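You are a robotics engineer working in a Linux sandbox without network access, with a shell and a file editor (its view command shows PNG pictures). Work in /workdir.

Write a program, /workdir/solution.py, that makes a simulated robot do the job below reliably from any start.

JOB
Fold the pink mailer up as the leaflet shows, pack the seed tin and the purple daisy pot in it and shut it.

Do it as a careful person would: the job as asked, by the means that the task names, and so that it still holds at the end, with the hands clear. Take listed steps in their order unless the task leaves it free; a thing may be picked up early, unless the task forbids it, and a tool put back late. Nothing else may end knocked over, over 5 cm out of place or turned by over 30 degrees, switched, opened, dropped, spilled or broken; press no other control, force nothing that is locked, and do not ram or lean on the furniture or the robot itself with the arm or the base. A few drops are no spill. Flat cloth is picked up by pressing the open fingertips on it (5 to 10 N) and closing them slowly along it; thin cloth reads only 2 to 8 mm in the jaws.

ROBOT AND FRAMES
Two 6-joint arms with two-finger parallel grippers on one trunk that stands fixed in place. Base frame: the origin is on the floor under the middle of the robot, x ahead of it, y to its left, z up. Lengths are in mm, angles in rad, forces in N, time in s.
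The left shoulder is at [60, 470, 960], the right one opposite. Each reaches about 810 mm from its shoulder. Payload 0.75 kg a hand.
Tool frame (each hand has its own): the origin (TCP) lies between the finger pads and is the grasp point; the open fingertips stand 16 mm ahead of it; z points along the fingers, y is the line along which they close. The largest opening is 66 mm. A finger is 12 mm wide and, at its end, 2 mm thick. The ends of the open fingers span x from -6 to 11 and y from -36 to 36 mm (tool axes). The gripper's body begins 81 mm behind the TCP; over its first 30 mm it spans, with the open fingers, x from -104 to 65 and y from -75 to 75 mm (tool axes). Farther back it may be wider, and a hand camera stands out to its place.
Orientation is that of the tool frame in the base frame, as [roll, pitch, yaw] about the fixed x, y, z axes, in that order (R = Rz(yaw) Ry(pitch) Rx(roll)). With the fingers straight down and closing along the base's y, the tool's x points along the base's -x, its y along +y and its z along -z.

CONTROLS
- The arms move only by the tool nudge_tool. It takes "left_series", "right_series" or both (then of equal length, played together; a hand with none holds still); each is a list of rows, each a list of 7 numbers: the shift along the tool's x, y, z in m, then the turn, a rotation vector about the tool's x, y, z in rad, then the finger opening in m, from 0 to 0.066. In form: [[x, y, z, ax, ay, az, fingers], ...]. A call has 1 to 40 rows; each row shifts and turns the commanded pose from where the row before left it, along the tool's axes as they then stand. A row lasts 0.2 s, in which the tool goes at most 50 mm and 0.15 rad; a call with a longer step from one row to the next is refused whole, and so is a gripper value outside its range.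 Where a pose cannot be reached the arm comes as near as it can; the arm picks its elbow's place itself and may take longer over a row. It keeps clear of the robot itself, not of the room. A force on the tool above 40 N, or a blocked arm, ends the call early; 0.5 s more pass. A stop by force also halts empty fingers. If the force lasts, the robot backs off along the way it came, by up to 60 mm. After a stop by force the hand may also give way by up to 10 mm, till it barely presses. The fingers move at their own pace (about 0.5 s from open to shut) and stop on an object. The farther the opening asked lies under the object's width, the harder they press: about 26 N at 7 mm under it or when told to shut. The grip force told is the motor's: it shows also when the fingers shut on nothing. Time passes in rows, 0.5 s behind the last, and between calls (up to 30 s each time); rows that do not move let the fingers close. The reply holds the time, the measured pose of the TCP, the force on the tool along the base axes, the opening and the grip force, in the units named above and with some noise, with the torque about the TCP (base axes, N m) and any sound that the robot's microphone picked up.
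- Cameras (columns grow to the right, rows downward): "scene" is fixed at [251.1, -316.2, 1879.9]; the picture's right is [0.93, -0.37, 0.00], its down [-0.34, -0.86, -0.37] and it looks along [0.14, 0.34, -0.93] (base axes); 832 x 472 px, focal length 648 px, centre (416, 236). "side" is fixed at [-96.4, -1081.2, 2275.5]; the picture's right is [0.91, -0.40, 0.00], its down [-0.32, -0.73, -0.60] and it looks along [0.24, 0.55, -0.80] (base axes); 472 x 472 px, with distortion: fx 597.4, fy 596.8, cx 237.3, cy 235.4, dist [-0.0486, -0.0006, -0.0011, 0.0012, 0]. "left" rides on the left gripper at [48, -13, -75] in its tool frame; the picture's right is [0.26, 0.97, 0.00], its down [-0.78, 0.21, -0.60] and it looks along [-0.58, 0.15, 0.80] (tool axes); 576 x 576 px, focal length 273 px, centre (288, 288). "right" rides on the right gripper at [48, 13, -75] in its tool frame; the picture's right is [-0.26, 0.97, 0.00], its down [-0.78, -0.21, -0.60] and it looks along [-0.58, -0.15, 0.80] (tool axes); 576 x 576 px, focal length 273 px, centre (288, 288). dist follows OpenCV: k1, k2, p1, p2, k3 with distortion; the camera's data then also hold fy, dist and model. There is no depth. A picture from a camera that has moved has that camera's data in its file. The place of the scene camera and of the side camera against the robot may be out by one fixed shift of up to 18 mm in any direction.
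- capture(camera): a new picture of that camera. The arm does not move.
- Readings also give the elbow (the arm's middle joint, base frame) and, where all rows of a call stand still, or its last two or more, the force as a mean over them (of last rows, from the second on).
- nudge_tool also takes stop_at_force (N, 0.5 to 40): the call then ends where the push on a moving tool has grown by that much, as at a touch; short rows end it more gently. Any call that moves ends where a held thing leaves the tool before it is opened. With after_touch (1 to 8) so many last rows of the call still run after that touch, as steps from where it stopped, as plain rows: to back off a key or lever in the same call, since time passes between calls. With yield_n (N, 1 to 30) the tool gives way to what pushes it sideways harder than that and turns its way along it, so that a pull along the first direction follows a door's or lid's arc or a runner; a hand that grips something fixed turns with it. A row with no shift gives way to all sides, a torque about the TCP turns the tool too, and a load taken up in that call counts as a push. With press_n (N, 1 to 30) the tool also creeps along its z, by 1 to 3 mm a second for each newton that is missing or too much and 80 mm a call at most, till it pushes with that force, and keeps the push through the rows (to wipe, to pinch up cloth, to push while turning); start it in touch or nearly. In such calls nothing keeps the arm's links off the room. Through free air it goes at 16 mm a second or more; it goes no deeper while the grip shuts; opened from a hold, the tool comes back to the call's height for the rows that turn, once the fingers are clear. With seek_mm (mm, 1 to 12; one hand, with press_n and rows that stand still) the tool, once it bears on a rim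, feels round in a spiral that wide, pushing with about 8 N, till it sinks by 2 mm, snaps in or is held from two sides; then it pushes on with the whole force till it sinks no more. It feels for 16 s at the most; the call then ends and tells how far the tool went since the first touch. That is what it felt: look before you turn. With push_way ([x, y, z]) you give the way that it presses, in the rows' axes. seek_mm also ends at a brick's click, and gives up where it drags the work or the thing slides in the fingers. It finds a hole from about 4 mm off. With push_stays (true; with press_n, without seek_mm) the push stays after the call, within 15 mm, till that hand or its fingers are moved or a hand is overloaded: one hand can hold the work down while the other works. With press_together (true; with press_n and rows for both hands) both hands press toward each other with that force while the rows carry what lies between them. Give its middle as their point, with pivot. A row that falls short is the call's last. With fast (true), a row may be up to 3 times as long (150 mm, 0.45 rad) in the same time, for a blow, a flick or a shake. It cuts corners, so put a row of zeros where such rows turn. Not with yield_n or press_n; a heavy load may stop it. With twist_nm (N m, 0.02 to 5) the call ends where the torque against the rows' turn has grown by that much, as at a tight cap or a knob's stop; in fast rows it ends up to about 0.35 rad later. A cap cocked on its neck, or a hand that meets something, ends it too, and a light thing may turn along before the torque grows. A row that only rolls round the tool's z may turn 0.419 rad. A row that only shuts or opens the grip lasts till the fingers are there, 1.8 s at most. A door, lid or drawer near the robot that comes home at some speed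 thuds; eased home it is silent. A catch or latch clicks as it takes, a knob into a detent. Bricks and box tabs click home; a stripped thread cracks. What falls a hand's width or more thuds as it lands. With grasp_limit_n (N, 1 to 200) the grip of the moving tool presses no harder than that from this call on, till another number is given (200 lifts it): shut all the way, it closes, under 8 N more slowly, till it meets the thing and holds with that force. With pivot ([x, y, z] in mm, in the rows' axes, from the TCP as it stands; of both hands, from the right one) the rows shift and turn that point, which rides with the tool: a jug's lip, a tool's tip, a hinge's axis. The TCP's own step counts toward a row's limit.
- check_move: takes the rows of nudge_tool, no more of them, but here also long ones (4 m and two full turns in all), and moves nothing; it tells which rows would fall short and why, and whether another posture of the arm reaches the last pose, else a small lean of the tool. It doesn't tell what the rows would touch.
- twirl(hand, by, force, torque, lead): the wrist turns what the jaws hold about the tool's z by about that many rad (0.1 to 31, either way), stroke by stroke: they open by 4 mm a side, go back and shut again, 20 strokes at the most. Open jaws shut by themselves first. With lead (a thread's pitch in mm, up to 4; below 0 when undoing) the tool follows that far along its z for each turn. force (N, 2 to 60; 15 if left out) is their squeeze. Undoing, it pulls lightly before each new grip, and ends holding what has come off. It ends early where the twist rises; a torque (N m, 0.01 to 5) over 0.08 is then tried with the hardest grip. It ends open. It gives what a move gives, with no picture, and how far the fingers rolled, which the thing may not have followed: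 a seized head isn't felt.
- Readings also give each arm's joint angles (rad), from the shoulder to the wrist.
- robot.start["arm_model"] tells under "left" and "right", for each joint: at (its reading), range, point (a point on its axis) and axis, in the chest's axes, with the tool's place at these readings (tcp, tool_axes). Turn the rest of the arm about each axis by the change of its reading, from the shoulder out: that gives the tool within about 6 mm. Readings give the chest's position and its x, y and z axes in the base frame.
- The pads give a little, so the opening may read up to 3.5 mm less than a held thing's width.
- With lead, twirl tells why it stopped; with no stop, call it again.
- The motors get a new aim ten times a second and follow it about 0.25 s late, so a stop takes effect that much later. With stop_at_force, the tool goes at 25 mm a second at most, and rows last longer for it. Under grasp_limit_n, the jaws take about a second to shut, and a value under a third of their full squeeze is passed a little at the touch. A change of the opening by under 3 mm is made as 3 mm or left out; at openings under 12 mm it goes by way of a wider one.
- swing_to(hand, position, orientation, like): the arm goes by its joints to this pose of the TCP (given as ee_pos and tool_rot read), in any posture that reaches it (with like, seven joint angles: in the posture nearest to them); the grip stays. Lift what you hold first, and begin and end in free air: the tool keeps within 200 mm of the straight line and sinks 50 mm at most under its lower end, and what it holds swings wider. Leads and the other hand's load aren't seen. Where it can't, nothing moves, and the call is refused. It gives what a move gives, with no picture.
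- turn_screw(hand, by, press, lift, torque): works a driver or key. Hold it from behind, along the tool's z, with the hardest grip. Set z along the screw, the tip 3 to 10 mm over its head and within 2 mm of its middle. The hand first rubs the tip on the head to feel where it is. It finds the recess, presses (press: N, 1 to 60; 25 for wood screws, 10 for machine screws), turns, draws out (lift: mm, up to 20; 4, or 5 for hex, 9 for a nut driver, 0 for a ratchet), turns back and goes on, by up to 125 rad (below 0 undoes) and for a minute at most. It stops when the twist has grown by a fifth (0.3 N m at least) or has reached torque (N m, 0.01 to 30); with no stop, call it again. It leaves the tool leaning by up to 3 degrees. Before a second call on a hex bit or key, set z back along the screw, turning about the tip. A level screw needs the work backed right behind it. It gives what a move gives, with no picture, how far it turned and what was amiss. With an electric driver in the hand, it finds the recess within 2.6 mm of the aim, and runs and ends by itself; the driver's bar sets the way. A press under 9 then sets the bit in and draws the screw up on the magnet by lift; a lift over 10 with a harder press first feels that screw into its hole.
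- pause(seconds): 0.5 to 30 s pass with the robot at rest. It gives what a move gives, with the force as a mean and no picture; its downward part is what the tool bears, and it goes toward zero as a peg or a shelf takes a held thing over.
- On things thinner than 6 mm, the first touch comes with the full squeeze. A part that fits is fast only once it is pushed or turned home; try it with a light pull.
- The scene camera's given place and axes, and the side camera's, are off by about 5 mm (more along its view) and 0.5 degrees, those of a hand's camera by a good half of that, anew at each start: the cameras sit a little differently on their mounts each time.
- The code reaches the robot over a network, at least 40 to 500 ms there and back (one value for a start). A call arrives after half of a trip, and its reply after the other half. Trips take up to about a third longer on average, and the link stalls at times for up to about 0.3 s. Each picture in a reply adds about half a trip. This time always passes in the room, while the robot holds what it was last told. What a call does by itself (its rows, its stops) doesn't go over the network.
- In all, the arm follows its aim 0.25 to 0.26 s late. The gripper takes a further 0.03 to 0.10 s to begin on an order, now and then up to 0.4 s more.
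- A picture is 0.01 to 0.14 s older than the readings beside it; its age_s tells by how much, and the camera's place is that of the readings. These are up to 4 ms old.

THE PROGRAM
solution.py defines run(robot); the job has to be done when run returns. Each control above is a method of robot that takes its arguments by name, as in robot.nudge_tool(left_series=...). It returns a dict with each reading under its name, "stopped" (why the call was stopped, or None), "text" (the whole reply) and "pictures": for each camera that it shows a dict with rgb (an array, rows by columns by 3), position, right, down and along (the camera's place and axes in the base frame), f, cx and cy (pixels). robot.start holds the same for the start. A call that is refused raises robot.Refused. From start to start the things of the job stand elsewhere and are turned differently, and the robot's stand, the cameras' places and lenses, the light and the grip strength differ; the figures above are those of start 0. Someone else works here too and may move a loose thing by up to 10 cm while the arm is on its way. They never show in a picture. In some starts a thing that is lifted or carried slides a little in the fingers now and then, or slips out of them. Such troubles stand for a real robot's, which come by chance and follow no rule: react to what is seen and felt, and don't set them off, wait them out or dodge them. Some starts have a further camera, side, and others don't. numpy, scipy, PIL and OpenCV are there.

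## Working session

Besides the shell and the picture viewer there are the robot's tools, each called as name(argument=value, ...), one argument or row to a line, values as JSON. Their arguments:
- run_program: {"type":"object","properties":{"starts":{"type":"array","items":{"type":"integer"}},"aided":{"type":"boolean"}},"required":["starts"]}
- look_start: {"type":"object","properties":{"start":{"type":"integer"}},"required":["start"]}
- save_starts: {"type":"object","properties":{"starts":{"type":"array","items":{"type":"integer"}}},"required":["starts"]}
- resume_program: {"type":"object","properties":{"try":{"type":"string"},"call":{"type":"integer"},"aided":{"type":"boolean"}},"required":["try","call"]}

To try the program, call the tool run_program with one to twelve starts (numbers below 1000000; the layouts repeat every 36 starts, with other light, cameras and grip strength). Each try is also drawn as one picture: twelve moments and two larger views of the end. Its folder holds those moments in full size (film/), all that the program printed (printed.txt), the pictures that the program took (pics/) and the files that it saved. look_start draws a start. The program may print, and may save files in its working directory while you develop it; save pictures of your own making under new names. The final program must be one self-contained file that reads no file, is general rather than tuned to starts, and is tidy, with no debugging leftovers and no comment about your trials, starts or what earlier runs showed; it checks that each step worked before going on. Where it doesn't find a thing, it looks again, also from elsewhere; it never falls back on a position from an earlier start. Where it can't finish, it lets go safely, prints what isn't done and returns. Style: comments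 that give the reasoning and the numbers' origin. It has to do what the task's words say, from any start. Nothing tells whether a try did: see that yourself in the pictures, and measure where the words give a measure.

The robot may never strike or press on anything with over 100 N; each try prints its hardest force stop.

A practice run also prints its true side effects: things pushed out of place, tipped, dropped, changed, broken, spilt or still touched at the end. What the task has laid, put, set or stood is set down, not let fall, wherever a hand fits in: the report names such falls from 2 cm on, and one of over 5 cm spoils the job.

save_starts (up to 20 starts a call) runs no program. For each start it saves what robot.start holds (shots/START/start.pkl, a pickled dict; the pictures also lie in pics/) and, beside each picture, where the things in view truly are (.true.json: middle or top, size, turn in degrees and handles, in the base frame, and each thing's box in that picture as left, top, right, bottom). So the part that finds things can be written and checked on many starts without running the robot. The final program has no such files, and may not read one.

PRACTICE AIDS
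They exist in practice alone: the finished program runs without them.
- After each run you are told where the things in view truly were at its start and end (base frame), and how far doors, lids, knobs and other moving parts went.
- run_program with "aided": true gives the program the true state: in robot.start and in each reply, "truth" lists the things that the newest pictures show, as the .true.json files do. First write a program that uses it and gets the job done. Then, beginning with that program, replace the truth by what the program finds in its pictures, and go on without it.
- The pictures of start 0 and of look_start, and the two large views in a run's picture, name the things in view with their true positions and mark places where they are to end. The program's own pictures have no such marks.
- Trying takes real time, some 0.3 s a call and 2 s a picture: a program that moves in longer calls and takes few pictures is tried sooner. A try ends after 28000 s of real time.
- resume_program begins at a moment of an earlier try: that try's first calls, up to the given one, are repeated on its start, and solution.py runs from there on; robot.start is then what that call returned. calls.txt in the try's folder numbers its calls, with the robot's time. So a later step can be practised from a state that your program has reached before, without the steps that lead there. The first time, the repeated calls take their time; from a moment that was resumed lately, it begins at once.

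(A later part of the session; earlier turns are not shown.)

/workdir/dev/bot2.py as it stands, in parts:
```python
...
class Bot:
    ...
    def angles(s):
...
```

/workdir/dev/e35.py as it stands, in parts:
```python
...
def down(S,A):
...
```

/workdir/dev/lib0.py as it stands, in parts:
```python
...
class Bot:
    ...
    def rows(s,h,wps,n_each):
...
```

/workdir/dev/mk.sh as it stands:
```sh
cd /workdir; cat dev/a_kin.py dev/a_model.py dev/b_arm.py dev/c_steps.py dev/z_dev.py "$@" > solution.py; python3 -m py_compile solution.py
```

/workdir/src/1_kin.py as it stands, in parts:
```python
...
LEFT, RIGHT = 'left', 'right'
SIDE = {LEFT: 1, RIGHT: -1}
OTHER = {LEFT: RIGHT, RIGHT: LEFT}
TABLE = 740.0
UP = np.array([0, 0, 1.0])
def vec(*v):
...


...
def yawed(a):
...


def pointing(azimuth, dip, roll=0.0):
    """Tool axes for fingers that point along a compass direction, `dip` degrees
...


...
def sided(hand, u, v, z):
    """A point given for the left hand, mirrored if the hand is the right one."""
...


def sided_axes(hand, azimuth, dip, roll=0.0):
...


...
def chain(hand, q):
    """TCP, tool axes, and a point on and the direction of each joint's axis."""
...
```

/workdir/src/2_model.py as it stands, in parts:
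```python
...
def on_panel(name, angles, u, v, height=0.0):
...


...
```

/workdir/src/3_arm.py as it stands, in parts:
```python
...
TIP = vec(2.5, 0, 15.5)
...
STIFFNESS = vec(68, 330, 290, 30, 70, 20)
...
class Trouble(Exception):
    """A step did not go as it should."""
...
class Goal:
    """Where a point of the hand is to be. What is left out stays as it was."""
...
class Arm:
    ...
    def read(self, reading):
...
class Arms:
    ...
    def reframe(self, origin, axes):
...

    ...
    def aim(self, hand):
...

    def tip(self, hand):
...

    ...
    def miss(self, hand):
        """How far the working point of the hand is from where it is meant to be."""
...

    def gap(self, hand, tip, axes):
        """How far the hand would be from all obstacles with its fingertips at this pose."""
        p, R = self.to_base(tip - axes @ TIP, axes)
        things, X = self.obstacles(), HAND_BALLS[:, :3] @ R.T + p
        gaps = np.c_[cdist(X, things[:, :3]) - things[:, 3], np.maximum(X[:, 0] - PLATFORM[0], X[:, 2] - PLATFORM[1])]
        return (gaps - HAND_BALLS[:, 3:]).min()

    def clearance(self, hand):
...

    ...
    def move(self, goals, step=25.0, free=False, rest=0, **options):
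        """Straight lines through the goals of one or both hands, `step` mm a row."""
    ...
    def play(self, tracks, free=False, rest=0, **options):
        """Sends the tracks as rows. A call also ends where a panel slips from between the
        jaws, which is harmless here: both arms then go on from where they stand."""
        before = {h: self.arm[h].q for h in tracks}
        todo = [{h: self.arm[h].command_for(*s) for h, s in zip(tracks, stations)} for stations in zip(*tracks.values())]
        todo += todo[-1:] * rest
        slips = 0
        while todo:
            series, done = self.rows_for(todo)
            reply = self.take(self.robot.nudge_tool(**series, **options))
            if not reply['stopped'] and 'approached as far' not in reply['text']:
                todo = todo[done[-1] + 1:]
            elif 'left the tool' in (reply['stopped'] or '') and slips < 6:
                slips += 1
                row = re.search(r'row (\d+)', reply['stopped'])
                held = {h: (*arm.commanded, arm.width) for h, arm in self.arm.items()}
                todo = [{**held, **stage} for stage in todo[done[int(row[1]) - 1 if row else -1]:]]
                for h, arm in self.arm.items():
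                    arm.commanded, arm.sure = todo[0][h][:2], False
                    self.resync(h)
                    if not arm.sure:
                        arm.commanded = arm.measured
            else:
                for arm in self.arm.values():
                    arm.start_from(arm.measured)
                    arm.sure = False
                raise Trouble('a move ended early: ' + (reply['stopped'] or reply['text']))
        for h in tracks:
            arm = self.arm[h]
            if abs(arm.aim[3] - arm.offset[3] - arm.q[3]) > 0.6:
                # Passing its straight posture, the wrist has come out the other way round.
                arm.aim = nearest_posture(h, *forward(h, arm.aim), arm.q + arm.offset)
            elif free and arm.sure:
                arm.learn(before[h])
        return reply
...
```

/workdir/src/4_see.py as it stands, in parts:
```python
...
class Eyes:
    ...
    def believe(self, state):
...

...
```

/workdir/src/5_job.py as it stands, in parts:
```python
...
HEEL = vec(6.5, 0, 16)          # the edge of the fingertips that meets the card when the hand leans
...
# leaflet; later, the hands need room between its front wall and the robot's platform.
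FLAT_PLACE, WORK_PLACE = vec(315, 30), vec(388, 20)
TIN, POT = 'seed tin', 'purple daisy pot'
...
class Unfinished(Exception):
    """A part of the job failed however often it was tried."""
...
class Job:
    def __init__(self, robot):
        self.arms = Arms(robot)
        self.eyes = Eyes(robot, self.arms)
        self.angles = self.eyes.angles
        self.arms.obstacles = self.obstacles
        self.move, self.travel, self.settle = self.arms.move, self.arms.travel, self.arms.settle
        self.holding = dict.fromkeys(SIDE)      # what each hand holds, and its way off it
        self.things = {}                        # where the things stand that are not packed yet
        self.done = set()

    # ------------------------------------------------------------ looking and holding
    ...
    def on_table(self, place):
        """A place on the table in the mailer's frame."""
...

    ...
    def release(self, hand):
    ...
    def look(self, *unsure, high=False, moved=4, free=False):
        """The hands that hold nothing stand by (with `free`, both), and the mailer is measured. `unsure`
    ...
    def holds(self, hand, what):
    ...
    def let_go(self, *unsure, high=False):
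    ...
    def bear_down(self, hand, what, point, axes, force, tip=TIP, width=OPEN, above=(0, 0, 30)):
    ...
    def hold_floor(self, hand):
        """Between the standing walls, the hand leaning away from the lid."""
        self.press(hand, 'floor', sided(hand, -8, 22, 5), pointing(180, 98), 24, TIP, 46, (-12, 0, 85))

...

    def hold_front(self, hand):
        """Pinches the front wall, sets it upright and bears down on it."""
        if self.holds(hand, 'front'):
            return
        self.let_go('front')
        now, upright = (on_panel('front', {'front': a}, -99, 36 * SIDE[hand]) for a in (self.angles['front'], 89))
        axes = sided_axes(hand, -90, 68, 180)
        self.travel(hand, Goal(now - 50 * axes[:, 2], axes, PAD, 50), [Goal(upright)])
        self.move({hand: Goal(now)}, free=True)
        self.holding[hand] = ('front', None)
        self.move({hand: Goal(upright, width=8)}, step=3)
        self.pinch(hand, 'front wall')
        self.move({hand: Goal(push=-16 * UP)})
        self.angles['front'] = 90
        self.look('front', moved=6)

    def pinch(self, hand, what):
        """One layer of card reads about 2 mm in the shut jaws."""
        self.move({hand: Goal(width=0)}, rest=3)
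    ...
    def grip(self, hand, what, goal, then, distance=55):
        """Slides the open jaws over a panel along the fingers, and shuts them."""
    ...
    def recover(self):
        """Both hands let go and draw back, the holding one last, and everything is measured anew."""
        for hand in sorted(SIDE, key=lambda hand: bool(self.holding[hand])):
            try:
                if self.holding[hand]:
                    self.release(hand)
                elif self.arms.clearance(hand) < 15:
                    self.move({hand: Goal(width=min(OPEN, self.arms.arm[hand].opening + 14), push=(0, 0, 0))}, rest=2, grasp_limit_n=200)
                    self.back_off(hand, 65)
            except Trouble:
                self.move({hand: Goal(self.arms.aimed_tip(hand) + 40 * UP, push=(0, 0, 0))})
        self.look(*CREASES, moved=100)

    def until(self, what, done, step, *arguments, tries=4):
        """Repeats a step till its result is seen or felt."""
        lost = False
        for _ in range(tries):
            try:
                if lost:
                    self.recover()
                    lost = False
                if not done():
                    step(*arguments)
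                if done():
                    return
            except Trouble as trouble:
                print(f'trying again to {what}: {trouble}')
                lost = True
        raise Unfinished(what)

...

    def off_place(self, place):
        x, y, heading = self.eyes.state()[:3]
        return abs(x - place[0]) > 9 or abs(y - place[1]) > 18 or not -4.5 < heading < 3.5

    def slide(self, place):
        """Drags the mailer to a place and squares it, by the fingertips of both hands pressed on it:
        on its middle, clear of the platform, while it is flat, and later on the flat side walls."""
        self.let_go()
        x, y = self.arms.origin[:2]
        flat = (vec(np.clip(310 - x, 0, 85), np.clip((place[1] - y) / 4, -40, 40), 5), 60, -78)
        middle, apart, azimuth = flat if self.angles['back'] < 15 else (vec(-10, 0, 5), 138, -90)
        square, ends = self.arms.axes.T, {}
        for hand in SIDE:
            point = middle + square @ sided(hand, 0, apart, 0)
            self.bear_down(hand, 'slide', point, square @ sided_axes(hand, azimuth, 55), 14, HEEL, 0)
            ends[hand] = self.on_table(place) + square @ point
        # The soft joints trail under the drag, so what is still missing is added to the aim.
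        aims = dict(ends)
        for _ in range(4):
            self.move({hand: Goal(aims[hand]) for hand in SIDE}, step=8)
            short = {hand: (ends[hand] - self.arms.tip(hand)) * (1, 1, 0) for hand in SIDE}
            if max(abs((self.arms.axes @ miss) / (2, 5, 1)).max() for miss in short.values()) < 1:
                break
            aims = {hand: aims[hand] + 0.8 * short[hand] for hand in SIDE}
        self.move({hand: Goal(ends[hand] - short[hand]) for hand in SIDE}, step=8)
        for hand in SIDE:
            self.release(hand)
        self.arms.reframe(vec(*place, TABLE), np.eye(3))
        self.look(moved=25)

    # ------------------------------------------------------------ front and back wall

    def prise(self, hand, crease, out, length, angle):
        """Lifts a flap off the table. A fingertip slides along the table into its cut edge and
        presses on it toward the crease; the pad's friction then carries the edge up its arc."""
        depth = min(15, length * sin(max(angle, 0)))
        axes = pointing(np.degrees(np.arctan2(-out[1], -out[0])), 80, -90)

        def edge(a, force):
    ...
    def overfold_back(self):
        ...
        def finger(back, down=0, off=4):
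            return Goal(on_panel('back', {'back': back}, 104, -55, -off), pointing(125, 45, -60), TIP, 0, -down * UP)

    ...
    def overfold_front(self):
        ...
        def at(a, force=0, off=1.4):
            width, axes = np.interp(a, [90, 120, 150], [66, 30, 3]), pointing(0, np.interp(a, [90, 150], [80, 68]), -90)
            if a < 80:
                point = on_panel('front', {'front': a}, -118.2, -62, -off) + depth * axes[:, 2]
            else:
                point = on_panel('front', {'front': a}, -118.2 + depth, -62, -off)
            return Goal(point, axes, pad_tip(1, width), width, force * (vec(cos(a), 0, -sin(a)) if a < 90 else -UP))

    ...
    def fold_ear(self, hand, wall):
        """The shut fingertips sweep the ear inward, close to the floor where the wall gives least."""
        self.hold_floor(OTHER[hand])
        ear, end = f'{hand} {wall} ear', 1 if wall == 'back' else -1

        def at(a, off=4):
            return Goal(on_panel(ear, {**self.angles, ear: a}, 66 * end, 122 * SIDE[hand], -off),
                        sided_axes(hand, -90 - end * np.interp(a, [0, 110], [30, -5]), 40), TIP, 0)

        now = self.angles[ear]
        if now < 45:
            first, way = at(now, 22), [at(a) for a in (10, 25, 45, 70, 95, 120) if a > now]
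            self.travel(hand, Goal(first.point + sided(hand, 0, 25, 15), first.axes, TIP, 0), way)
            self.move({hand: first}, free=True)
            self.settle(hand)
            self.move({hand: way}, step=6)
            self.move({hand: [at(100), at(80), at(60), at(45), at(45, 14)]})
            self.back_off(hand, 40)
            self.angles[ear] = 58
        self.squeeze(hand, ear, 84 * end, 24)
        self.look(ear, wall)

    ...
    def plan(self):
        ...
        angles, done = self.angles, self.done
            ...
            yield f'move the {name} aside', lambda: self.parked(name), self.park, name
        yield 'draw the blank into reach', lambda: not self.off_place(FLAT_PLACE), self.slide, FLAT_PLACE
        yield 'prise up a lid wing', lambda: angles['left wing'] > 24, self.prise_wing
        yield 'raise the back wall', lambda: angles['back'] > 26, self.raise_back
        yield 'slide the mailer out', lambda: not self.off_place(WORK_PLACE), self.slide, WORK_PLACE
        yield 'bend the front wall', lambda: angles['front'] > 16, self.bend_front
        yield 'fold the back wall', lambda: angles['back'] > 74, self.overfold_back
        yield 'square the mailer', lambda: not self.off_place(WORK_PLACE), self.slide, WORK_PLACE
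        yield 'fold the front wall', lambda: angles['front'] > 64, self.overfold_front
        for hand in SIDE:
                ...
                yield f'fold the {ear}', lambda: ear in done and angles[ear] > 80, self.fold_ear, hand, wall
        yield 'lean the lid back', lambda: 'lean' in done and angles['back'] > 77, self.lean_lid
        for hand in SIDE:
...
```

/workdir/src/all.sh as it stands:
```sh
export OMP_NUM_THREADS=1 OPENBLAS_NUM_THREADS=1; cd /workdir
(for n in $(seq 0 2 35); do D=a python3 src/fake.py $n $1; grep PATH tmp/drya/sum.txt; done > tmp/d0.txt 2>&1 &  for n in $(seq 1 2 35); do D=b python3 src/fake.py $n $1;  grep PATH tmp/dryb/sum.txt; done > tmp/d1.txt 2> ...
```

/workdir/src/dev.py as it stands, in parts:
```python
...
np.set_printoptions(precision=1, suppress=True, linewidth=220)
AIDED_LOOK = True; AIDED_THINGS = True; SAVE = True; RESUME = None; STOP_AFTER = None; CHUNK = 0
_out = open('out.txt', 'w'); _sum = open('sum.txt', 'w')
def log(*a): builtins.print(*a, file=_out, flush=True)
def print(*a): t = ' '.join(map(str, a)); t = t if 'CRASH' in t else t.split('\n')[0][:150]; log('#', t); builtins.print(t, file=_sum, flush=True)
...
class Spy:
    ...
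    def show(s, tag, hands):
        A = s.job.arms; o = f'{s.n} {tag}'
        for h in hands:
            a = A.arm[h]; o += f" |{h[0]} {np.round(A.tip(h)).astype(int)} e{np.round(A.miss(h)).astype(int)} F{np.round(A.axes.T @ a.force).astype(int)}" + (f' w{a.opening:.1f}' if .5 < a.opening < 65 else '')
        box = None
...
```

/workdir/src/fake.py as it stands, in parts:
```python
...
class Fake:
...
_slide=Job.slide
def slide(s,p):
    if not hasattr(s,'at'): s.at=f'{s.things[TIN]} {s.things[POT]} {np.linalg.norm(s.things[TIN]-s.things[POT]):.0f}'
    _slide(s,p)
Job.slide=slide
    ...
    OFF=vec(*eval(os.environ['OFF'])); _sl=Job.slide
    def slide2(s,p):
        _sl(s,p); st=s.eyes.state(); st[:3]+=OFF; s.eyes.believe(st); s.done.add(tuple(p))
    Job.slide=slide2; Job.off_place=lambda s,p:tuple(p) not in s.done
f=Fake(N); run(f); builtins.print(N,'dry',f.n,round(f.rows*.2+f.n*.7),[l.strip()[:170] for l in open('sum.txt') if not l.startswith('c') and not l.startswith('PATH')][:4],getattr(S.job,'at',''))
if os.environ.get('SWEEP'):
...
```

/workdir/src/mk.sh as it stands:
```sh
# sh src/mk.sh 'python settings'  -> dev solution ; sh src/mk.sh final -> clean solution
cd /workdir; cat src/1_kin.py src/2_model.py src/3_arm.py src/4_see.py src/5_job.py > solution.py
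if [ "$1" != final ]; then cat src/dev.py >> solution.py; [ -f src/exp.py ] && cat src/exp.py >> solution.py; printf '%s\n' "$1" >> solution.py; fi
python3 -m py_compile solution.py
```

```bash
cd /workdir; awk '/-- fold the front wall/{f=1} f' runs/068_start33/out.txt | cut -c1-150 | head -52
```

```text
-- fold the front wall
226 bear_down.travel |r [-10 -141 36] e[0 1 1] F[0 0 3]
227 press.bear_down |r [-14 -142 10] e[-4 0 -1] F[-4 -3 3]
230 press.bear_down |r [-10 -143 4] e[0 -1 -1] F[-1 -2 31]
233 LOOK [385.1  20.1  -0.9] 
234 overfold_front.travel |l [-121 -61 63] e[1 1 0] F[-3 9 1]
235 overfold_front |l [-122 -61 13] e[0 1 -1] F[0 0 2]
239 overfold_front |l [-90 -60 35] e[-4 2 -5] F[-7 10 2] front=51
240 overfold_front |l [-27 -67 41] e[-10 -5 7] F[-5 4 20] w16.4 front=124
#    >> 241 stopped in row 4 (left hand): the force on the tool passed its limit at 52 N (the readings are from after the stop); the commanded pose is
241 overfold_front |l [-25 -69 40] e[0 0 0] F[-2 3 6] w21.4 box(5,-2,-1,t0) front=120
# trying again to fold the front wall: a move ended early: stopped in row 4 (left hand): the force on the tool passed its limit at 52 N (the readings 
#    >> 242 stopped in row 2 (left hand): the held thing left the tool; the commanded pose is now the measured one
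#    >> 245 stopped in row 2 (left hand): the held thing left the tool; the commanded pose is now the measured one
248 recover.release |r [-7 -144 34] e[0 0 0] F[3 3 -5] box(44,-3,0,t0) front=66 back=81
254 LOOK [429.   16.7  -0.7] front=66 back=81 lid=-0 tuck=0 LO=-0 LT=0 LI=-0 LFE=0 LBE=-10 LW=9 RO=1 RT=1 RI=-0 RFE=-1 RBE=-10 RW=0
# c254 fold the front wall [429  17  -1] front=66 back=81
-- fold the left back ear
255 bear_down.travel |r [-17 -24 91] e[3 -2 1] F[-6 -9 0] w46.0
256 press.bear_down |r [-6 -22 11] e[2 0 0] F[-6 -9 3] w46.0
260 press.bear_down |r [-7 -22 3] e[1 0 -2] F[0 0 22] w45.8
264 LOOK [429.   16.6  -0.6] 
265 fold_ear.travel |l [84 143 25] e[0 0 1] F[-10 3 3]
266 fold_ear |l [83 117 10] e[-2 -1 1] F[-10 4 4]
270 fold_ear |l [18 66 16] e[0 4 -3] F[-2 2 2] LBE=114
271 fold_ear |l [35 121 16] e[-1 1 0] F[-6 3 2] LBE=57
272 fold_ear.back_off |l [48 159 53] e[0 0 -1] F[8 -3 -5]
273 squeeze.travel |l [49 136 49] e[0 0 1] F[1 0 2] w35.0
274 fold_ear.squeeze |l [45 105 33] e[-1 0 0] F[-6 2 4] w35.0
277 fold_ear.squeeze |l [52 67 32] e[6 8 -1] F[-6 5 3] w13.6 back=73 LBE=144
278 fold_ear.squeeze |l [59 66 30] e[5 7 -1] F[-2 4 3] w3.7 back=80 lid=-1 LBE=172
279 fold_ear.squeeze |l [37 105 34] e[2 0 -1] F[6 -2 -6] w34.3 back=78 LBE=94
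280 squeeze.back_off |l [57 149 55] e[1 0 -1] F[6 -2 -6] w34.3
284 LOOK [429.   16.4  -0.6] LBE=94 back=78
# c284 fold the left back ear [429  16  -1] LBE=94
-- fold the left front ear
285 fold_ear.travel |l [-80 150 17] e[-1 3 -2] F[-2 3 3]
#    >> 286 stopped in row 2 (left hand): the force on the tool passed its limit at 42 N (the readings are from after the stop); the commanded pose is
286 fold_ear |l [-79 128 6] e[0 0 0] F[0 -1 1]
# trying again to fold the left front ear: a move ended early: stopped in row 2 (left hand): the force on the tool passed its limit at 42 N (the readi
287 recover |l [-79 129 7] e[1 1 0] F[-1 0 -4] w14.0
288 recover.back_off |l [-106 179 64] e[4 -2 4] F[2 -2 -5] w14.0
289 recover.release |r [-16 -19 100] e[3 3 12] F[1 1 -3] w46.0
296 LOOK [428.8  16.8  -1. ] front=66 back=78 lid=-1 tuck=0 LO=0 LT=0 LI=-0 LFE=0 LBE=94 LW=9 RO=1 RT=1 RI=-0 RFE=-1 RBE=-10 RW=0
297 bear_down.travel |r [-21 -22 87] e[-1 0 -3] F[-6 -12 0] w46.0
298 press.bear_down |r [-9 -23 9] e[-1 -1 -2] F[-6 -10 3] w46.0
300 press.bear_down |r [-8 -21 3] e[0 1 -2] F[3 3 23] w45.8
303 LOOK [429.   16.6  -0.6] 
304 fold_ear.travel |l [-81 149 16] e[-3 1 -2] F[-2 2 3]
305 fold_ear |l [-79 128 6] e[0 5 3] F[-14 17 22]
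309 fold_ear |l [-22 60 26] e[2 -2 -3] F[-5 4 3] front=63 LFE=120
310 fold_ear |l [-40 119 20] e[0 -1 -1] F[5 -2 -5] LFE=60
```

```bash
cd /workdir; sed -n 270,279p runs/068_start7/calls.txt | cut -c1-400; python3 dev/viz.py runs/068_start7/trace.pkl 275 276; ls runs/068_start7/pics | head -5
```

```text
270 481.9 s nudge_tool
271 483.0 s nudge_tool
272 483.8 s nudge_tool
273 484.7 s nudge_tool
274 485.5 s nudge_tool
275 488.0 s nudge_tool
276 488.7 s nudge_tool
277 490.0 s nudge_tool
278 491.2 s nudge_tool
279 492.9 s nudge_tool
275; fold_ear.squeeze; l.tip+1-back -3; l.tip+1-left back ear -2; l.fing+1-back -4; l.fing+1-left back ear -4; l.fing+1-left wing -1; l.tip-1-left back ear 2; l.d405-left wing -4; r.tip+1-floor -1; r.tip-1-floor -1
276; fold_ear.squeeze; l.tip+1-back -3; l.tip+1-left back ear -3; l.fing+1-back -4; l.fing+1-left back ear -4; l.fing+1-left wing -0; l.tip-1-left back ear 2; l.fing-1-left wing 0; l.d405-left wing -4; r.tip+1-floor -1; r.tip-1-floor -1
000_left.json
000_left.png
000_right.json
000_right.png
000_scene.json
```

View /workdir/tmp/a.png

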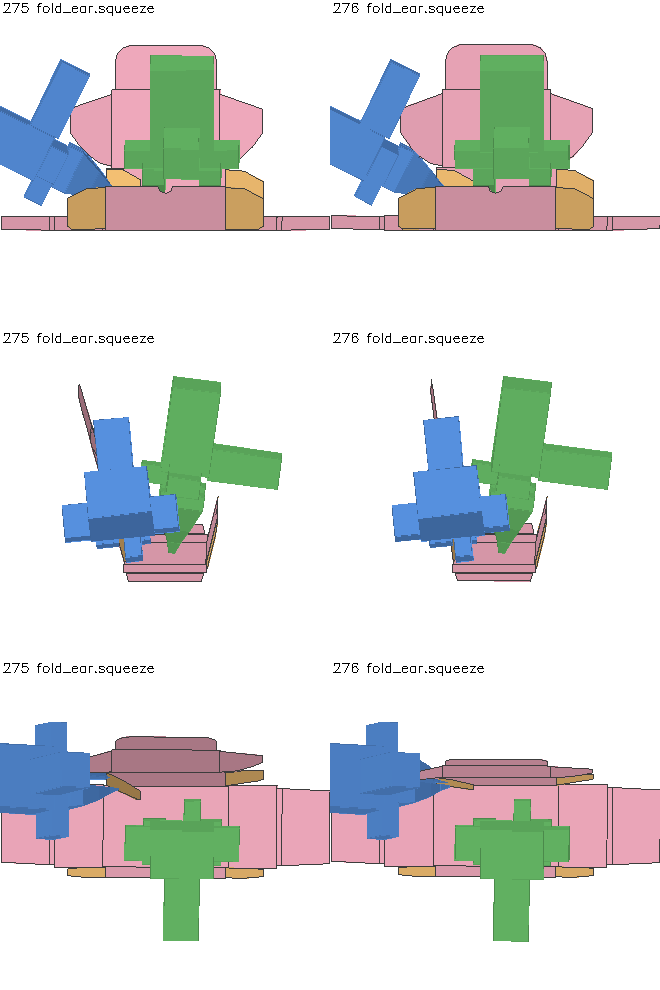

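```bash
cd /workdir; python3 - <<'EOF'
p='src/dev.py'; s=open(p).read()
s=s.replace("        for h in hands:\n            a = A.arm[h]; o +=","        for h in [h for h in SIDE if h in hands or (BOTH and s.job.holding[h])]:\n            a = A.arm[h]; o +=")
s=s.replace("CHUNK = 0\n","CHUNK = 0; BOTH = False\n",1)
open(p,'w').write(s)
EOF
cat > src/exp.py <<'EOF'
_sq = Job.squeeze
def sq(self, *a):
    global CHUNK
    CHUNK = 2
    try: _sq(self, *a)
    except Trouble as t: print(t); raise Unfinished('x')
    raise Unfinished('ok')
Job.squeeze = sq
EOF
sh src/mk.sh "RESUME='068_start7/c250'; SAVE=False; BOTH=True"
```

```text
(no output)
```

resume_program(
  try="068_start7",
  call=250,
  aided=true,
)

```text
start 7: the program ran to its end; ended at 504 s after 37 calls; force stops 1, the hardest at 40 N; side effects: gift box is still touched; picture: runs/069_start7/film.png
truly, at the start (base frame, mm): pink mailer middle [384.0, 85.0, 741.0], turned -68.0 degrees; seed tin middle [313.0, -127.0, 749.0], turned -131.0 degrees; pink mailer inside top [387.0, 87.0, 743.0], turned -68.0 degrees; purple daisy pot middle [637.0, -179.0, 758.0], turned -119.0 degrees; pink mailer right front ear middle [343.0, -43.0, 741.0], turned to -0.0 degrees (shut 90.0, open 0.0); pink mailer front wall middle [304.0, 53.0, 741.0], turned to 0.0 degrees (shut 90.0, open 0.0); pink mailer left outer wall middle [341.0, 193.0, 741.0], turned to -0.0 degrees (shut 90.0, open 0.0); pink mailer left front ear middle [266.0, 150.0, 741.0], turned to -0.0 degrees (shut 90.0, open 0.0); pink mailer right inner wall middle [453.0, -88.0, 741.0], turned to 0.0 degrees (shut 90.0, open 0.0); pink mailer right wall top middle [440.0, -56.0, 741.0], turned to 0.0 degrees (shut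 90.0, open 0.0); pink mailer left wall top middle [327.0, 226.0, 741.0], turned to 0.0 degrees (shut 90.0, open 0.0); pink mailer right outer wall middle [427.0, -22.0, 741.0], turned to -0.0 degrees (shut 90.0, open 0.0); pink mailer back wall middle [464.0, 117.0, 741.0], turned to -0.0 degrees (shut 90.0, open 0.0); pink mailer left back ear middle [424.0, 213.0, 741.0], turned to 0.0 degrees (shut 90.0, open 0.0); pink mailer left inner wall middle [314.0, 259.0, 741.0], turned to 0.0 degrees (shut 90.0, open 0.0); pink mailer right back ear middle [501.0, 20.0, 741.0], turned to 0.0 degrees (shut 90.0, open 0.0)
truly, at the end (base frame, mm): pink mailer middle [381.0, 24.0, 741.0], turned -94.0 degrees; seed tin middle [555.0, -253.0, 749.0], turned -135.0 degrees; pink mailer inside top [385.0, 24.0, 743.0], turned -94.0 degrees; purple daisy pot middle [637.0, -179.0, 758.0], turned -119.0 degrees; pink mailer front wall middle [319.0, 28.0, 773.0], turned to 76.2 degrees (shut 90.0, open 0.0); pink mailer back wall middle [441.0, 20.0, 774.0], turned to 79.8 degrees (shut 90.0, open 0.0); pink mailer left wall top middle [391.0, 175.0, 742.0], turned to 0.4 degrees (shut 90.0, open 0.0); pink mailer left back ear middle [422.0, 97.0, 776.0], turned to 101.1 degrees (shut 90.0, open 0.0); pink mailer left outer wall middle [389.0, 140.0, 742.0], turned to 0.0 degrees (shut 90.0, open 0.0); pink mailer left lid wing middle [458.0, 114.0, 858.0], turned to 9.9 degrees (shut 90.0, open 0.0); pink mailer left inner wall middle [394.0, 211.0, 742.0], turned to -0.0 degrees (shut 90.0, open 0.0); pink mailer right outer wall middle [373.0, -92.0, 742.0], turned to 0.0 degrees (shut 90.0, open 0.0); pink mailer right front ear middle [312.0, -75.0, 772.0], turned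 to -1.8 degrees (shut 90.0, open 0.0); pink mailer right back ear middle [437.0, -84.0, 771.0], turned to -9.3 degrees (shut 90.0, open 0.0); pink mailer left front ear middle [326.0, 132.0, 772.0], turned to -1.7 degrees (shut 90.0, open 0.0); pink mailer lid middle [456.0, 19.0, 857.0], turned to -0.1 degrees (shut 90.0, open 0.0)
truly, parts that move: pink mailer right front ear turns from 90 (shut) to 0 (open) degrees: -0 at the start, -11.9 to -0 on the way, -1.8 at the end; pink mailer front wall turns from 90 (shut) to 0 (open) degrees: 0 at the start, 0 to 143.4 on the way, 76.2 at the end; pink mailer left outer wall turns from 90 (shut) to 0 (open) degrees: -0 at the start, -0 to 0.9 on the way, 0 at the end; pink mailer left front ear turns from 90 (shut) to 0 (open) degrees: -0 at the start, -11.5 to 0.4 on the way, -1.7 at the end; pink mailer right inner wall turns from 90 (shut) to 0 (open) degrees: 0 at the start, 0 to 0 on the way, -0 at the end; pink mailer right wall top turns from 90 (shut) to 0 (open) degrees: 0 at the start, 0 to 2 on the way, 1.1 at the end; pink mailer left wall top turns from 90 (shut) to 0 (open) degrees: 0 at the start, 0 to 0.4 on the way, 0.4 at the end; pink mailer right outer wall turns from 90 (shut) to 0 (open) degrees: -0 at the start, -0.1 to 1.6 on the way, 0 at the end
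```

```bash
cd /workdir; cut -c1-170 runs/069_start7/out.txt | tail -32
```

```text
-- fold the left back ear
251 look.release |r [-9 -138 37] e[2 4 2] F[4 3 -6] front=76 back=85 LFE=-2 LBE=-9 LW=10 RFE=-2 RBE=-9
255 LOOK [380.6  24.4  -4. ] 
256 bear_down.travel |r [-22 -22 86] e[-2 0 -4] F[-4 -10 0] w45.8
257 press.bear_down |r [-8 -20 12] e[0 2 1] F[-2 -1 2] w45.8
261 press.bear_down |r [-8 -21 3] e[0 1 -2] F[2 2 20] w45.8
264 LOOK [380.8  24.4  -3.8] 
265 fold_ear.travel |l [86 144 28] e[2 1 2] F[-7 1 3] |r [-8 -22 3] e[0 0 -2] F[2 3 21] w45.6
266 fold_ear |l [82 117 11] e[-2 -1 1] F[-8 3 4] |r [-8 -22 3] e[0 0 -2] F[2 4 21] w45.6
270 fold_ear |l [18 62 17] e[1 0 0] F[-3 3 2] |r [-8 -22 3] e[0 0 -2] F[2 4 20] w45.6 back=78 LBE=125
271 fold_ear |l [38 119 16] e[3 -1 1] F[-6 2 2] |r [-8 -22 3] e[0 0 -2] F[2 3 21] w45.6 LBE=62
272 fold_ear.back_off |l [51 159 53] e[4 0 0] F[7 -3 -5] |r [-8 -22 3] e[0 0 -2] F[2 3 21] w45.6
273 squeeze.travel |l [48 136 49] e[2 0 2] F[1 -1 2] w35.0 |r [-8 -22 3] e[0 0 -2] F[2 3 22] w45.6
274 sq.squeeze |l [43 104 35] e[-1 -1 3] F[-3 2 4] w35.0 |r [-8 -22 3] e[0 0 -2] F[2 3 21] w45.6
278 sq.squeeze~ |l [44 90 31] e[-1 -1 -1] F[6 -1 -7] w35.0 |r [-8 -22 3] e[0 0 -2] F[2 2 21] w45.6 LBE=78
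279 sq.squeeze~ |l [40 81 30] e[-2 -1 -3] F[-1 1 -4] w35.0 |r [-8 -22 3] e[0 0 -2] F[3 2 22] w45.6 LBE=98
280 sq.squeeze~ |l [43 71 33] e[1 1 0] F[-5 3 4] w29.0 |r [-8 -22 3] e[0 0 -2] F[1 2 22] w45.6 back=71 LBE=119
281 sq.squeeze~ |l [48 66 32] e[5 4 -1] F[-4 5 3] w18.5 |r [-8 -22 3] e[0 0 -2] F[2 4 22] w45.6 back=73 LBE=142
282 sq.squeeze |l [49 63 32] e[5 4 -1] F[-6 4 4] w13.7 |r [-8 -22 3] e[0 0 -2] F[2 4 21] w45.6 LBE=156
283 sq.squeeze |l [57 63 31] e[5 3 -1] F[-3 5 4] w5.5 |r [-8 -22 3] e[0 0 -2] F[1 3 22] w45.6 back=79 LBE=172
284 sq.squeeze~ |l [31 63 32] e[-1 -1 -2] F[7 -3 -7] w20.9 |r [-8 -22 3] e[0 0 -2] F[2 2 22] w45.6 back=81 LBE=139
285 sq.squeeze~ |l [33 78 32] e[1 0 -2] F[5 -2 -5] w33.6 |r [-8 -22 3] e[0 0 -2] F[2 3 23] w45.6 LBE=106
286 sq.squeeze |l [35 105 32] e[2 0 -1] F[6 -2 -6] w33.6 |r [-8 -22 3] e[0 0 -2] F[2 3 21] w45.6 LBE=101
287 squeeze.back_off |l [54 149 54] e[1 0 -2] F[6 -1 -6] w33.6 |r [-8 -22 3] e[0 0 -2] F[1 2 21] w45.6
# NOT DONE ok
```

```bash
cd /workdir; rm src/exp.py; python3 - <<'EOF'
p='src/5_job.py'; s=open(p).read()
old=s[s.index("    def slide(self, place):"):s.index("    # ------------------------------------------------------------ front and back wall")]
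new='''    def slide(self, place):
        """Drags the mailer to a place and squares it, by the fingertips of both hands pressed on flat
        panels far apart: side wall, ear or wing, whichever first keeps the hand off the platform.
        At a dip under 55 degrees the pads would not touch, and the fingers' shells have no grip."""
        self.let_go()
        arms, state, ways = self.arms, self.eyes.state()[:3], {}
        for hand in SIDE:
            spots = [sided(hand, u, v, 5) for u, v in ([(30, 125), (85, 105), (178, 100)] if self.angles['back'] < 15 else [(-10, 138)])]
            spot = next((spot for spot in spots if (arms.origin + arms.axes @ spot)[0] > 320), spots[-1])
            self.bear_down(hand, 'slide', spot, arms.axes.T @ sided_axes(hand, -82, 55), 14, HEEL, 0)
            path = [self.on_table((x, y)) + arms.axes.T @ yawed(np.radians(heading)) @ spot
                    for x, y, heading in np.linspace(state, (*place, 0), 6)]
            # The table holds back with about half of the press, and the soft joints would trail by that.
            drags = [6 * step / max(np.linalg.norm(step), 2) - 14 * UP for step in np.diff(path, axis=0)]
            ways[hand] = [Goal(push=drags[0]), *[Goal(point, push=drag) for point, drag in zip(path[1:], drags)]]
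        self.move(ways, step=8)
        for _ in range(3):
            if max(np.linalg.norm(arms.miss(hand)[:2]) for hand in SIDE) > 3:
                self.move({hand: Goal(push=arms.exerted(hand) * (1, 1, 0) - 14 * UP) for hand in SIDE})
        self.move({hand: Goal((*arms.tip(hand)[:2], 5), push=-14 * UP) for hand in SIDE})
        for hand in SIDE:
            self.release(hand)
        arms.reframe(vec(*place, TABLE), np.eye(3))
        self.look(moved=25)

'''
s=s.replace(old,new)
s=s.replace("width, axes = np.interp(a, [90, 120, 150], [66, 30, 3]), pointing(0, np.interp(a, [90, 150], [80, 68]), -90)","width, axes = np.interp(a, [90, 120, 150], [66, 40, 28]), pointing(0, np.interp(a, [90, 150], [80, 66]), -90)")
s=s.replace("""                elif self.arms.clearance(hand) < 15:""","""                elif (abs(self.arms.tip(hand)) < (240, 230, 60)).all() or (abs(self.arms.tip(hand)) < (240, 140, 240)).all() or self.arms.clearance(hand) < 15:""")
s=s.replace("pointing(180, 98), 24, TIP, 46","pointing(180, 98), 20, TIP, 46")
s=s.replace('''        self.hold_floor(OTHER[hand])
        ear, end''','''        if self.off_place(WORK_PLACE, 1.5):
            self.slide(WORK_PLACE)
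        self.hold_floor(OTHER[hand])
        ear, end''')
s=s.replace('''            return Goal(on_panel(ear, {**self.angles, ear: a}, 66 * end, 122 * SIDE[hand], -off),
                        sided_axes(hand, -90 - end * np.interp(a, [0, 110], [30, -5]), 40), TIP, 0)''','''            point = on_panel(ear, {**self.angles, ear: a}, 66 * end, 122 * SIDE[hand], -off)
            return Goal(np.maximum(point, (-np.inf, -np.inf, 12)), sided_axes(hand, -90 - end * np.interp(a, [0, 110], [16, -5]), 40), TIP, 0)''')
s=s.replace('''    def off_place(self, place):
        x, y, heading = self.eyes.state()[:3]
        return abs(x - place[0]) > 9 or abs(y - place[1]) > 18 or not -4.5 < heading < 3.5''','''    def off_place(self, place, leeway=1):
        return (abs(self.eyes.state()[:3] - (*place, 0)) > leeway * vec(8, 14, 3.5)).any()''')
s=s.replace("FLAT_PLACE, WORK_PLACE = vec(315, 30), vec(388, 20)","FLAT_PLACE, WORK_PLACE = vec(315, 30), vec(392, 20)")
s=s.replace('''        self.pinch(hand, 'front wall')
        self.move({hand: Goal(push=-16 * UP)})
        self.angles['front'] = 90
        self.look('front', moved=6)''','''        self.pinch(hand, 'front wall')
        self.angles['front'] = 90
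        if self.off_place(WORK_PLACE, 1.5):
            self.arms.reframe(vec(*WORK_PLACE, TABLE), np.eye(3))
            self.move({hand: Goal(upright, axes)}, step=5)
        self.move({hand: Goal(push=-16 * UP)})
        self.look('front', moved=10)''')
s=s.replace('"""Pinches the front wall, sets it upright and bears down on it."""','"""Pinches the front wall, sets it upright, draws the mailer back into place if need be, and bears down."""')
open(p,'w').write(s)

p='src/3_arm.py'; s=open(p).read()
s=s.replace('''    def gap(self, hand, tip, axes):''','''    def exerted(self, hand):
        """The force on the work: what was asked, and what the joints add by trailing their aim."""
        arm = self.arm[hand]
        p, R, points, axes = chain(hand, arm.aim)
        rates = np.cross(axes, p + R @ arm.tip - points) @ self.axes
        return self.axes.T @ arm.push - np.linalg.solve(rates.T @ (rates / STIFFNESS[:, None]) / 1000, self.miss(hand))

    def gap(self, hand, tip, axes):''')
s=s.replace('''        """Sends the tracks as rows. A call also ends where a panel slips from between the
        jaws, which is harmless here: both arms then go on from where they stand."""''','''        """Sends the tracks as rows. A call also ends where a panel slips from between the jaws,
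        or at a jolt on a hand that only holds still. Both are harmless: the arms then go on."""''')
s=s.replace('''        slips = 0
        while todo:''','''        harmless, stops = ['left the tool', *[f'({h} hand)' for h in SIDE if h not in tracks]], 0
        while todo:''')
s=s.replace('''            elif 'left the tool' in (reply['stopped'] or '') and slips < 6:
                slips += 1
''','''            elif any(words in (reply['stopped'] or '') for words in harmless) and stops < 6:
                stops += 1 if 'left the tool' in reply['stopped'] else 3
''')
s=s.replace("raise Trouble('a move ended early: ' + (reply['stopped'] or reply['text']))","raise Trouble(reply['stopped'] or 'an arm fell short of its pose')")
open(p,'w').write(s)
EOF
sh src/mk.sh "STOP_AFTER='slide the mailer out'"; sh src/all.sh p | grep -v "l.d405-r.d405" | grep -v "l.fing+1-table': 1}" | sed 's/dry [0-9]* //' | cut -c1-150 | grep -v "\[\]"
sh src/mk.sh ""; for o in "(12,0,5)" "(12,21,-5)" "(-12,0,-5)" "(-12,-21,5)"; do echo OFF $o; OFF=$o python3 src/fake.py 24 p; grep PATH tmp/dry/sum.txt | cut -c1-150; done
```

```text
OFF (12,0,5)
24 dry 116 326 ['trying again to fold the back wall: the right arm cannot reach [ 63.7 -64.5  63.1] [ 0.6  1.2  0.5 -2.4 -1.5  0.3]', 'CRASH Traceback (most recent call last):', 'File "<string>", line 1748, in run', 'File "<string>", line 1052, in until'] [ 602. -224.] [ 680. -248.] 82
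PATH 55 {'l.fing+1-table': 1}
PATH 112 {'l.fing-1-tuck': -11, 'l.rail-tuck': -12}
PATH 113 {'l.fing-1-lid': -3, 'l.fing-1-tuck': -2, 'l.fing-1-right wing': -1, 'l.rail-lid': -1, 'l.rail-tuck': -14, 'l.body-tuck': -8}
PATH 118 {'l.rail-tuck': -1, 'l.tip-1-lid': -4, 'l.tip-1-tuck': -4, 'l.tip-1-left wing': -1, 'l.fing-1-tuck': -4}
OFF (12,21,-5)
24 dry 115 326 ['CRASH Traceback (most recent call last):', 'File "<string>", line 1748, in run', 'File "<string>", line 1052, in until', 'File "<string>", line 1365, in fold_ear'] [ 602. -224.] [ 680. -248.] 82
PATH 56 {'l.fing+1-table': 1}
OFF (-12,0,-5)
24 dry 113 326 ['CRASH Traceback (most recent call last):', 'File "<string>", line 1748, in run', 'File "<string>", line 1052, in until', 'File "<string>", line 1365, in fold_ear'] [ 602. -224.] [ 680. -248.] 82
PATH 55 {'l.fing+1-table': 1}
PATH 77 {'r.rail-platform': -4}
PATH 78 {'r.rail-platform': -4}
PATH 79 {'r.rail-platform': -4}
PATH 80 {'r.rail-platform': -4}
PATH 81 {'r.rail-platform': -4}
PATH 82 {'r.rail-platform': -10}
OFF (-12,-21,5)
24 dry 115 324 ['CRASH Traceback (most recent call last):', 'File "<string>", line 1748, in run', 'File "<string>", line 1052, in until', 'File "<string>", line 1365, in fold_ear'] [ 602. -224.] [ 680. -248.] 82
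PATH 57 {'l.fing+1-table': 1}
PATH 85 {'r.rail-platform': 7}
```

```bash
cd /workdir; sed -i 's/Job.off_place=lambda s,p:/Job.off_place=lambda s,p,l=1:/' src/fake.py; sed -i 's/pointing(125, 45, -60)/pointing(119, 45, -60)/' src/5_job.py; sh src/mk.sh ""; export OMP_NUM_THREADS=1 OPENBLAS_NUM_THREADS=1; t() { OFF=$1 D=$2 python3 src/fake.py 24 p | cut -c1-250; grep PATH tmp/dry$2/sum.txt | grep -v "l.fing+1-table': 1}" | grep -v "l.d405-r.d405" | cut -c1-150; }; (t "(12,0,5)" a; t "(12,21,-5)" a;  t "(12,-21,5)" a ) > tmp/d0.txt & (t "(-12,21,-5)" b; t "(-12,-21,5)" b; t "(12,21,5)" b) > tmp/d1.txt; wait; cat tmp/d0.txt tmp/d1.txt
```

```text
24 dry 313 860 ['JUMP right 103 [ 0.5  1.1  0.3 -2.4 -1.5  0.3] [ 0.5  0.9  0.7 -2.4 -1.4  0.4]', 'ALL DONE'] [ 602. -224.] [ 680. -248.] 82
24 dry 317 864 ['ALL DONE'] [ 602. -224.] [ 680. -248.] 82
24 dry 122 328 ['trying again to fold the front wall: the left arm cannot reach [318.1 -68.2 825.5]', 'trying again to fold the front wall: the left arm cannot reach [318.1 -68.2 825.5]', 'trying again to fold the front wall: the left arm cannot reac
24 dry 316 861 ['ALL DONE'] [ 602. -224.] [ 680. -248.] 82
PATH 78 {'r.rail-platform': -4}
PATH 79 {'r.rail-platform': -4}
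PATH 80 {'r.rail-platform': -4}
PATH 81 {'r.rail-platform': -4}
PATH 82 {'r.rail-platform': -4}
PATH 83 {'r.rail-platform': -4}
PATH 84 {'r.rail-platform': -10}
PATH 164 {'r.rail-platform': -2}
PATH 165 {'r.rail-platform': -1}
PATH 166 {'r.rail-platform': 6}
24 dry 316 857 ['JUMP right 314 [ 1.   0.5  2.  -0.7  0.1 -0. ] [ 1.   0.4  1.9 -0.4  0.1 -0.3]', 'ALL DONE'] [ 602. -224.] [ 680. -248.] 82
PATH 85 {'r.rail-platform': 7}
PATH 135 {'l.rail-platform': -2}
PATH 136 {'l.rail-platform': -1}
PATH 137 {'l.rail-platform': 6}
24 dry 318 877 ['trying again to fold the back wall: the right arm cannot reach [ 62.7 -64.9  63.1] [ 0.6  1.2  0.6  0.8  1.4 -2.8]', 'ALL DONE'] [ 602. -224.] [ 680. -248.] 82
PATH 113 {'l.fing-1-tuck': -11, 'l.rail-tuck': -12}
PATH 114 {'l.fing-1-lid': -3, 'l.fing-1-tuck': -2, 'l.fing-1-right wing': -1, 'l.rail-lid': -1, 'l.rail-tuck': -14, 'l.body-tuck': -8}
PATH 119 {'l.rail-tuck': -1, 'l.tip-1-lid': -3, 'l.tip-1-tuck': -4, 'l.tip-1-left wing': 0, 'l.fing-1-tuck': -4}
PATH 122 {'r.tip+1-lid': -4, 'r.fing+1-lid': -10, 'r.fing+1-tuck': -10, 'r.tip-1-lid': -3, 'r.fing-1-lid': -11, 'r.fing-1-tuck': -10, 'r.d405-tuck': -
PATH 123 {'r.tip+1-lid': 0, 'r.fing+1-lid': -15, 'r.fing+1-tuck': -15, 'r.fing+1-right wing': -3, 'r.tip-1-lid': 0, 'r.fing-1-lid': -15, 'r.fing-1-tuc
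PATH 131 {'l.rail-left inner': 1}
PATH 132 {'l.fing-1-table': -4, 'l.rail-table': -11, 'l.cam-table': -4}
PATH 133 {'l.rail-table': -9, 'l.cam-table': -3}
PATH 134 {'l.rail-table': -11, 'l.cam-table': -4, 'l.fing-1-table': -4}
PATH 135 {'l.rail-table': -4}
PATH 151 {'l.tip-1-left wing': -4, 'l.tip+1-lid': -3, 'l.fing+1-lid': -11, 'l.fing+1-tuck': -10, 'l.fing-1-left wing': -4, 'l.tip-1-lid': -4, 'l.fing-
PATH 152 {'l.tip+1-lid': 0, 'l.fing+1-lid': -15, 'l.fing+1-tuck': -15, 'l.tip-1-lid': 0, 'l.fing-1-lid': -15, 'l.fing-1-tuck': -15, 'l.fing-1-left win
PATH 160 {'r.rail-right inner': 1}
PATH 161 {'r.fing+1-table': -4, 'r.rail-table': -11, 'r.cam-table': -4}
PATH 162 {'r.rail-table': -9, 'r.cam-table': -3}
PATH 163 {'r.rail-table': -11, 'r.cam-table': -4, 'r.fing+1-table': -4}
PATH 164 {'r.rail-table': -4}
PATH 179 {'l.tip+1-lid': -4, 'l.fing+1-lid': -6, 'l.fing+1-tuck': -6, 'l.tip-1-left wing': -4, 'l.fing-1-left wing': -8}
PATH 180 {'r.fing+1-right wing': -13, 'r.fing+1-lid': -12, 'r.rail-tuck': -5, 'r.cam-tuck': -3}
PATH 182 {'r.fing+1-lid': -16, 'r.fing+1-right wing': -16, 'r.rail-lid': -8, 'r.rail-tuck': -12, 'r.rail-right wing': -5, 'r.body-tuck': -12, 'r.cam-l
```

```bash
cd /workdir; python3 - <<'EOF'
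p='src/5_job.py'; s=open(p).read()
s=s.replace("vec(392, 20)","vec(391, 20)")
s=s.replace('''        if self.off_place(WORK_PLACE, 1.5):
            self.slide(WORK_PLACE)
        self.hold_floor(OTHER[hand])''','''        self.hold_floor(OTHER[hand])''')
s=s.replace('''        if self.off_place(WORK_PLACE, 1.5):
            self.arms.reframe(vec(*WORK_PLACE, TABLE), np.eye(3))''','''        if to_place:
            self.arms.reframe(vec(*self.place, TABLE), np.eye(3))''')
s=s.replace('''    def hold_front(self, hand):
        """Pinches the front wall, sets it upright, draws the mailer back into place if need be, and bears down."""
        if self.holds(hand, 'front'):''','''    def hold_front(self, hand, to_place=False):
        """Pinches the front wall, sets it upright, draws the mailer back to its place if asked, and bears down."""
        if self.holds(hand, 'front') and not to_place:''')
s=s.replace('''    def off_place(self, place, leeway=1):
        return (abs(self.eyes.state()[:3] - (*place, 0)) > leeway * vec(8, 14, 3.5)).any()

    def slide(self, place):
        """Drags the mailer to a place and squares it,''','''    def put_in_place(self, strictness):
        """The hands only reach all round the mailer within about 8 mm, 14 mm and 3.5 degrees of its place."""
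        for _ in range(3):
            if self.place is None or (strictness * abs(self.eyes.state()[:3] - (*self.place, 0)) < self.leeway * vec(8, 14, 3.5)).all():
                return
            if max(self.angles[hand + ' outer'] for hand in SIDE) < 10:
                self.slide()
            else:
                self.hold_front(RIGHT, True)

    def slide(self):
        """Drags the mailer to its place and squares it,''')
s=s.replace("np.linspace(state, (*place, 0), 6)","np.linspace(state, (*self.place, 0), 6)")
s=s.replace("        arms.reframe(vec(*place, TABLE), np.eye(3))\n        self.look(moved=25)","        arms.reframe(vec(*self.place, TABLE), np.eye(3))\n        self.look(moved=25)")
s=s.replace('''        for _ in range(tries):
            try:
                if lost:
                    self.recover()
                    lost = False
                if not done():
                    step(*arguments)''','''        for attempt in range(tries):
            try:
                if lost:
                    self.recover()
                    lost = False
                if not done():
                    self.put_in_place(1.6 if attempt else 1)
                    step(*arguments)''')
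s=s.replace("        self.done = set()\n","        self.place, self.leeway = None, 1       # where the mailer should lie for the present step\n        self.done = set()\n")
s=s.replace("        yield 'draw the blank into reach', lambda: not self.off_place(FLAT_PLACE), self.slide, FLAT_PLACE\n","        self.place, self.leeway = FLAT_PLACE, 1.5\n")
s=s.replace("        yield 'slide the mailer out', lambda: not self.off_place(WORK_PLACE), self.slide, WORK_PLACE\n","        self.place, self.leeway = WORK_PLACE, 1\n")
s=s.replace("        yield 'square the mailer', lambda: not self.off_place(WORK_PLACE), self.slide, WORK_PLACE\n","")
s=s.replace("        for hand in SIDE:\n            for wall in ('back', 'front'):","        self.leeway = 1.25\n        for hand in SIDE:\n            for wall in ('back', 'front'):")
s=s.replace("        yield 'lean the lid back'","        self.leeway = 1.6\n        yield 'lean the lid back'")
open(p,'w').write(s)
p='src/fake.py'; s=open(p).read()
s=s.replace("def slide(s,p):","def slide(s):").replace("    _slide(s,p)","    _slide(s)")
s=s[:s.index("    def slide2")]+'''    def slide2(s):
        _sl(s); st=s.eyes.state(); st[:3]+=OFF; s.eyes.believe(st); s.done.add(tuple(s.place))
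    Job.slide=slide2; Job.put_in_place=lambda s,k:s.place is None or tuple(s.place) in s.done or s.slide()
'''+s[s.index("f=Fake(N)"):]
open(p,'w').write(s)
EOF
sh src/mk.sh ""; export OMP_NUM_THREADS=1 OPENBLAS_NUM_THREADS=1; t() { OFF=$1 D=$2 python3 src/fake.py 24 p | cut -c1-250; grep PATH tmp/dry$2/sum.txt | grep -v "l.fing+1-table': 1}" | grep -v "l.d405-r.d405" | cut -c1-150 | head -8; }; (t "(8,14,3.5)" a; t "(8,-14,3.5)" a ) > tmp/d0.txt & (t "(-8,14,-3.5)" b;  t "(12,21,5)" b) > tmp/d1.txt; wait; cat tmp/d0.txt tmp/d1.txt
```

```text
24 dry 315 858 ['ALL DONE'] [ 602. -224.] [ 680. -248.] 82
24 dry 313 853 ['ALL DONE'] [ 602. -224.] [ 680. -248.] 82
24 dry 314 858 ['ALL DONE'] [ 602. -224.] [ 680. -248.] 82
PATH 77 {'r.rail-platform': 1}
PATH 78 {'r.rail-platform': 1}
PATH 79 {'r.rail-platform': 1}
PATH 80 {'r.rail-platform': 1}
PATH 81 {'r.rail-platform': 1}
PATH 82 {'r.rail-platform': -5}
PATH 162 {'r.rail-platform': 7}
PATH 163 {'r.rail-platform': 7}
24 dry 318 877 ['trying again to fold the back wall: the right arm cannot reach [ 84.7 -89.9  78.1] [ 0.6  1.2  0.5  0.8  1.5 -2.8]', 'ALL DONE'] [ 602. -224.] [ 680. -248.] 82
PATH 113 {'l.fing-1-tuck': -11, 'l.rail-tuck': -12}
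PATH 114 {'l.fing-1-lid': -3, 'l.fing-1-tuck': -2, 'l.fing-1-right wing': -1, 'l.rail-lid': -1, 'l.rail-tuck': -14, 'l.body-tuck': -8}
PATH 119 {'l.rail-tuck': -1, 'l.tip-1-lid': -3, 'l.tip-1-tuck': -4, 'l.tip-1-left wing': 0, 'l.fing-1-tuck': -3}
PATH 122 {'r.tip+1-lid': -4, 'r.fing+1-lid': -10, 'r.fing+1-tuck': -10, 'r.tip-1-lid': -3, 'r.fing-1-lid': -11, 'r.fing-1-tuck': -10, 'r.d405-tuck': -
PATH 123 {'r.tip+1-lid': 0, 'r.fing+1-lid': -15, 'r.fing+1-tuck': -15, 'r.fing+1-right wing': -3, 'r.tip-1-lid': 0, 'r.fing-1-lid': -15, 'r.fing-1-tuc
PATH 131 {'l.rail-left inner': 1}
PATH 132 {'l.fing-1-table': -4, 'l.rail-table': -11, 'l.cam-table': -4}
PATH 133 {'l.rail-table': -9, 'l.cam-table': -3}
```

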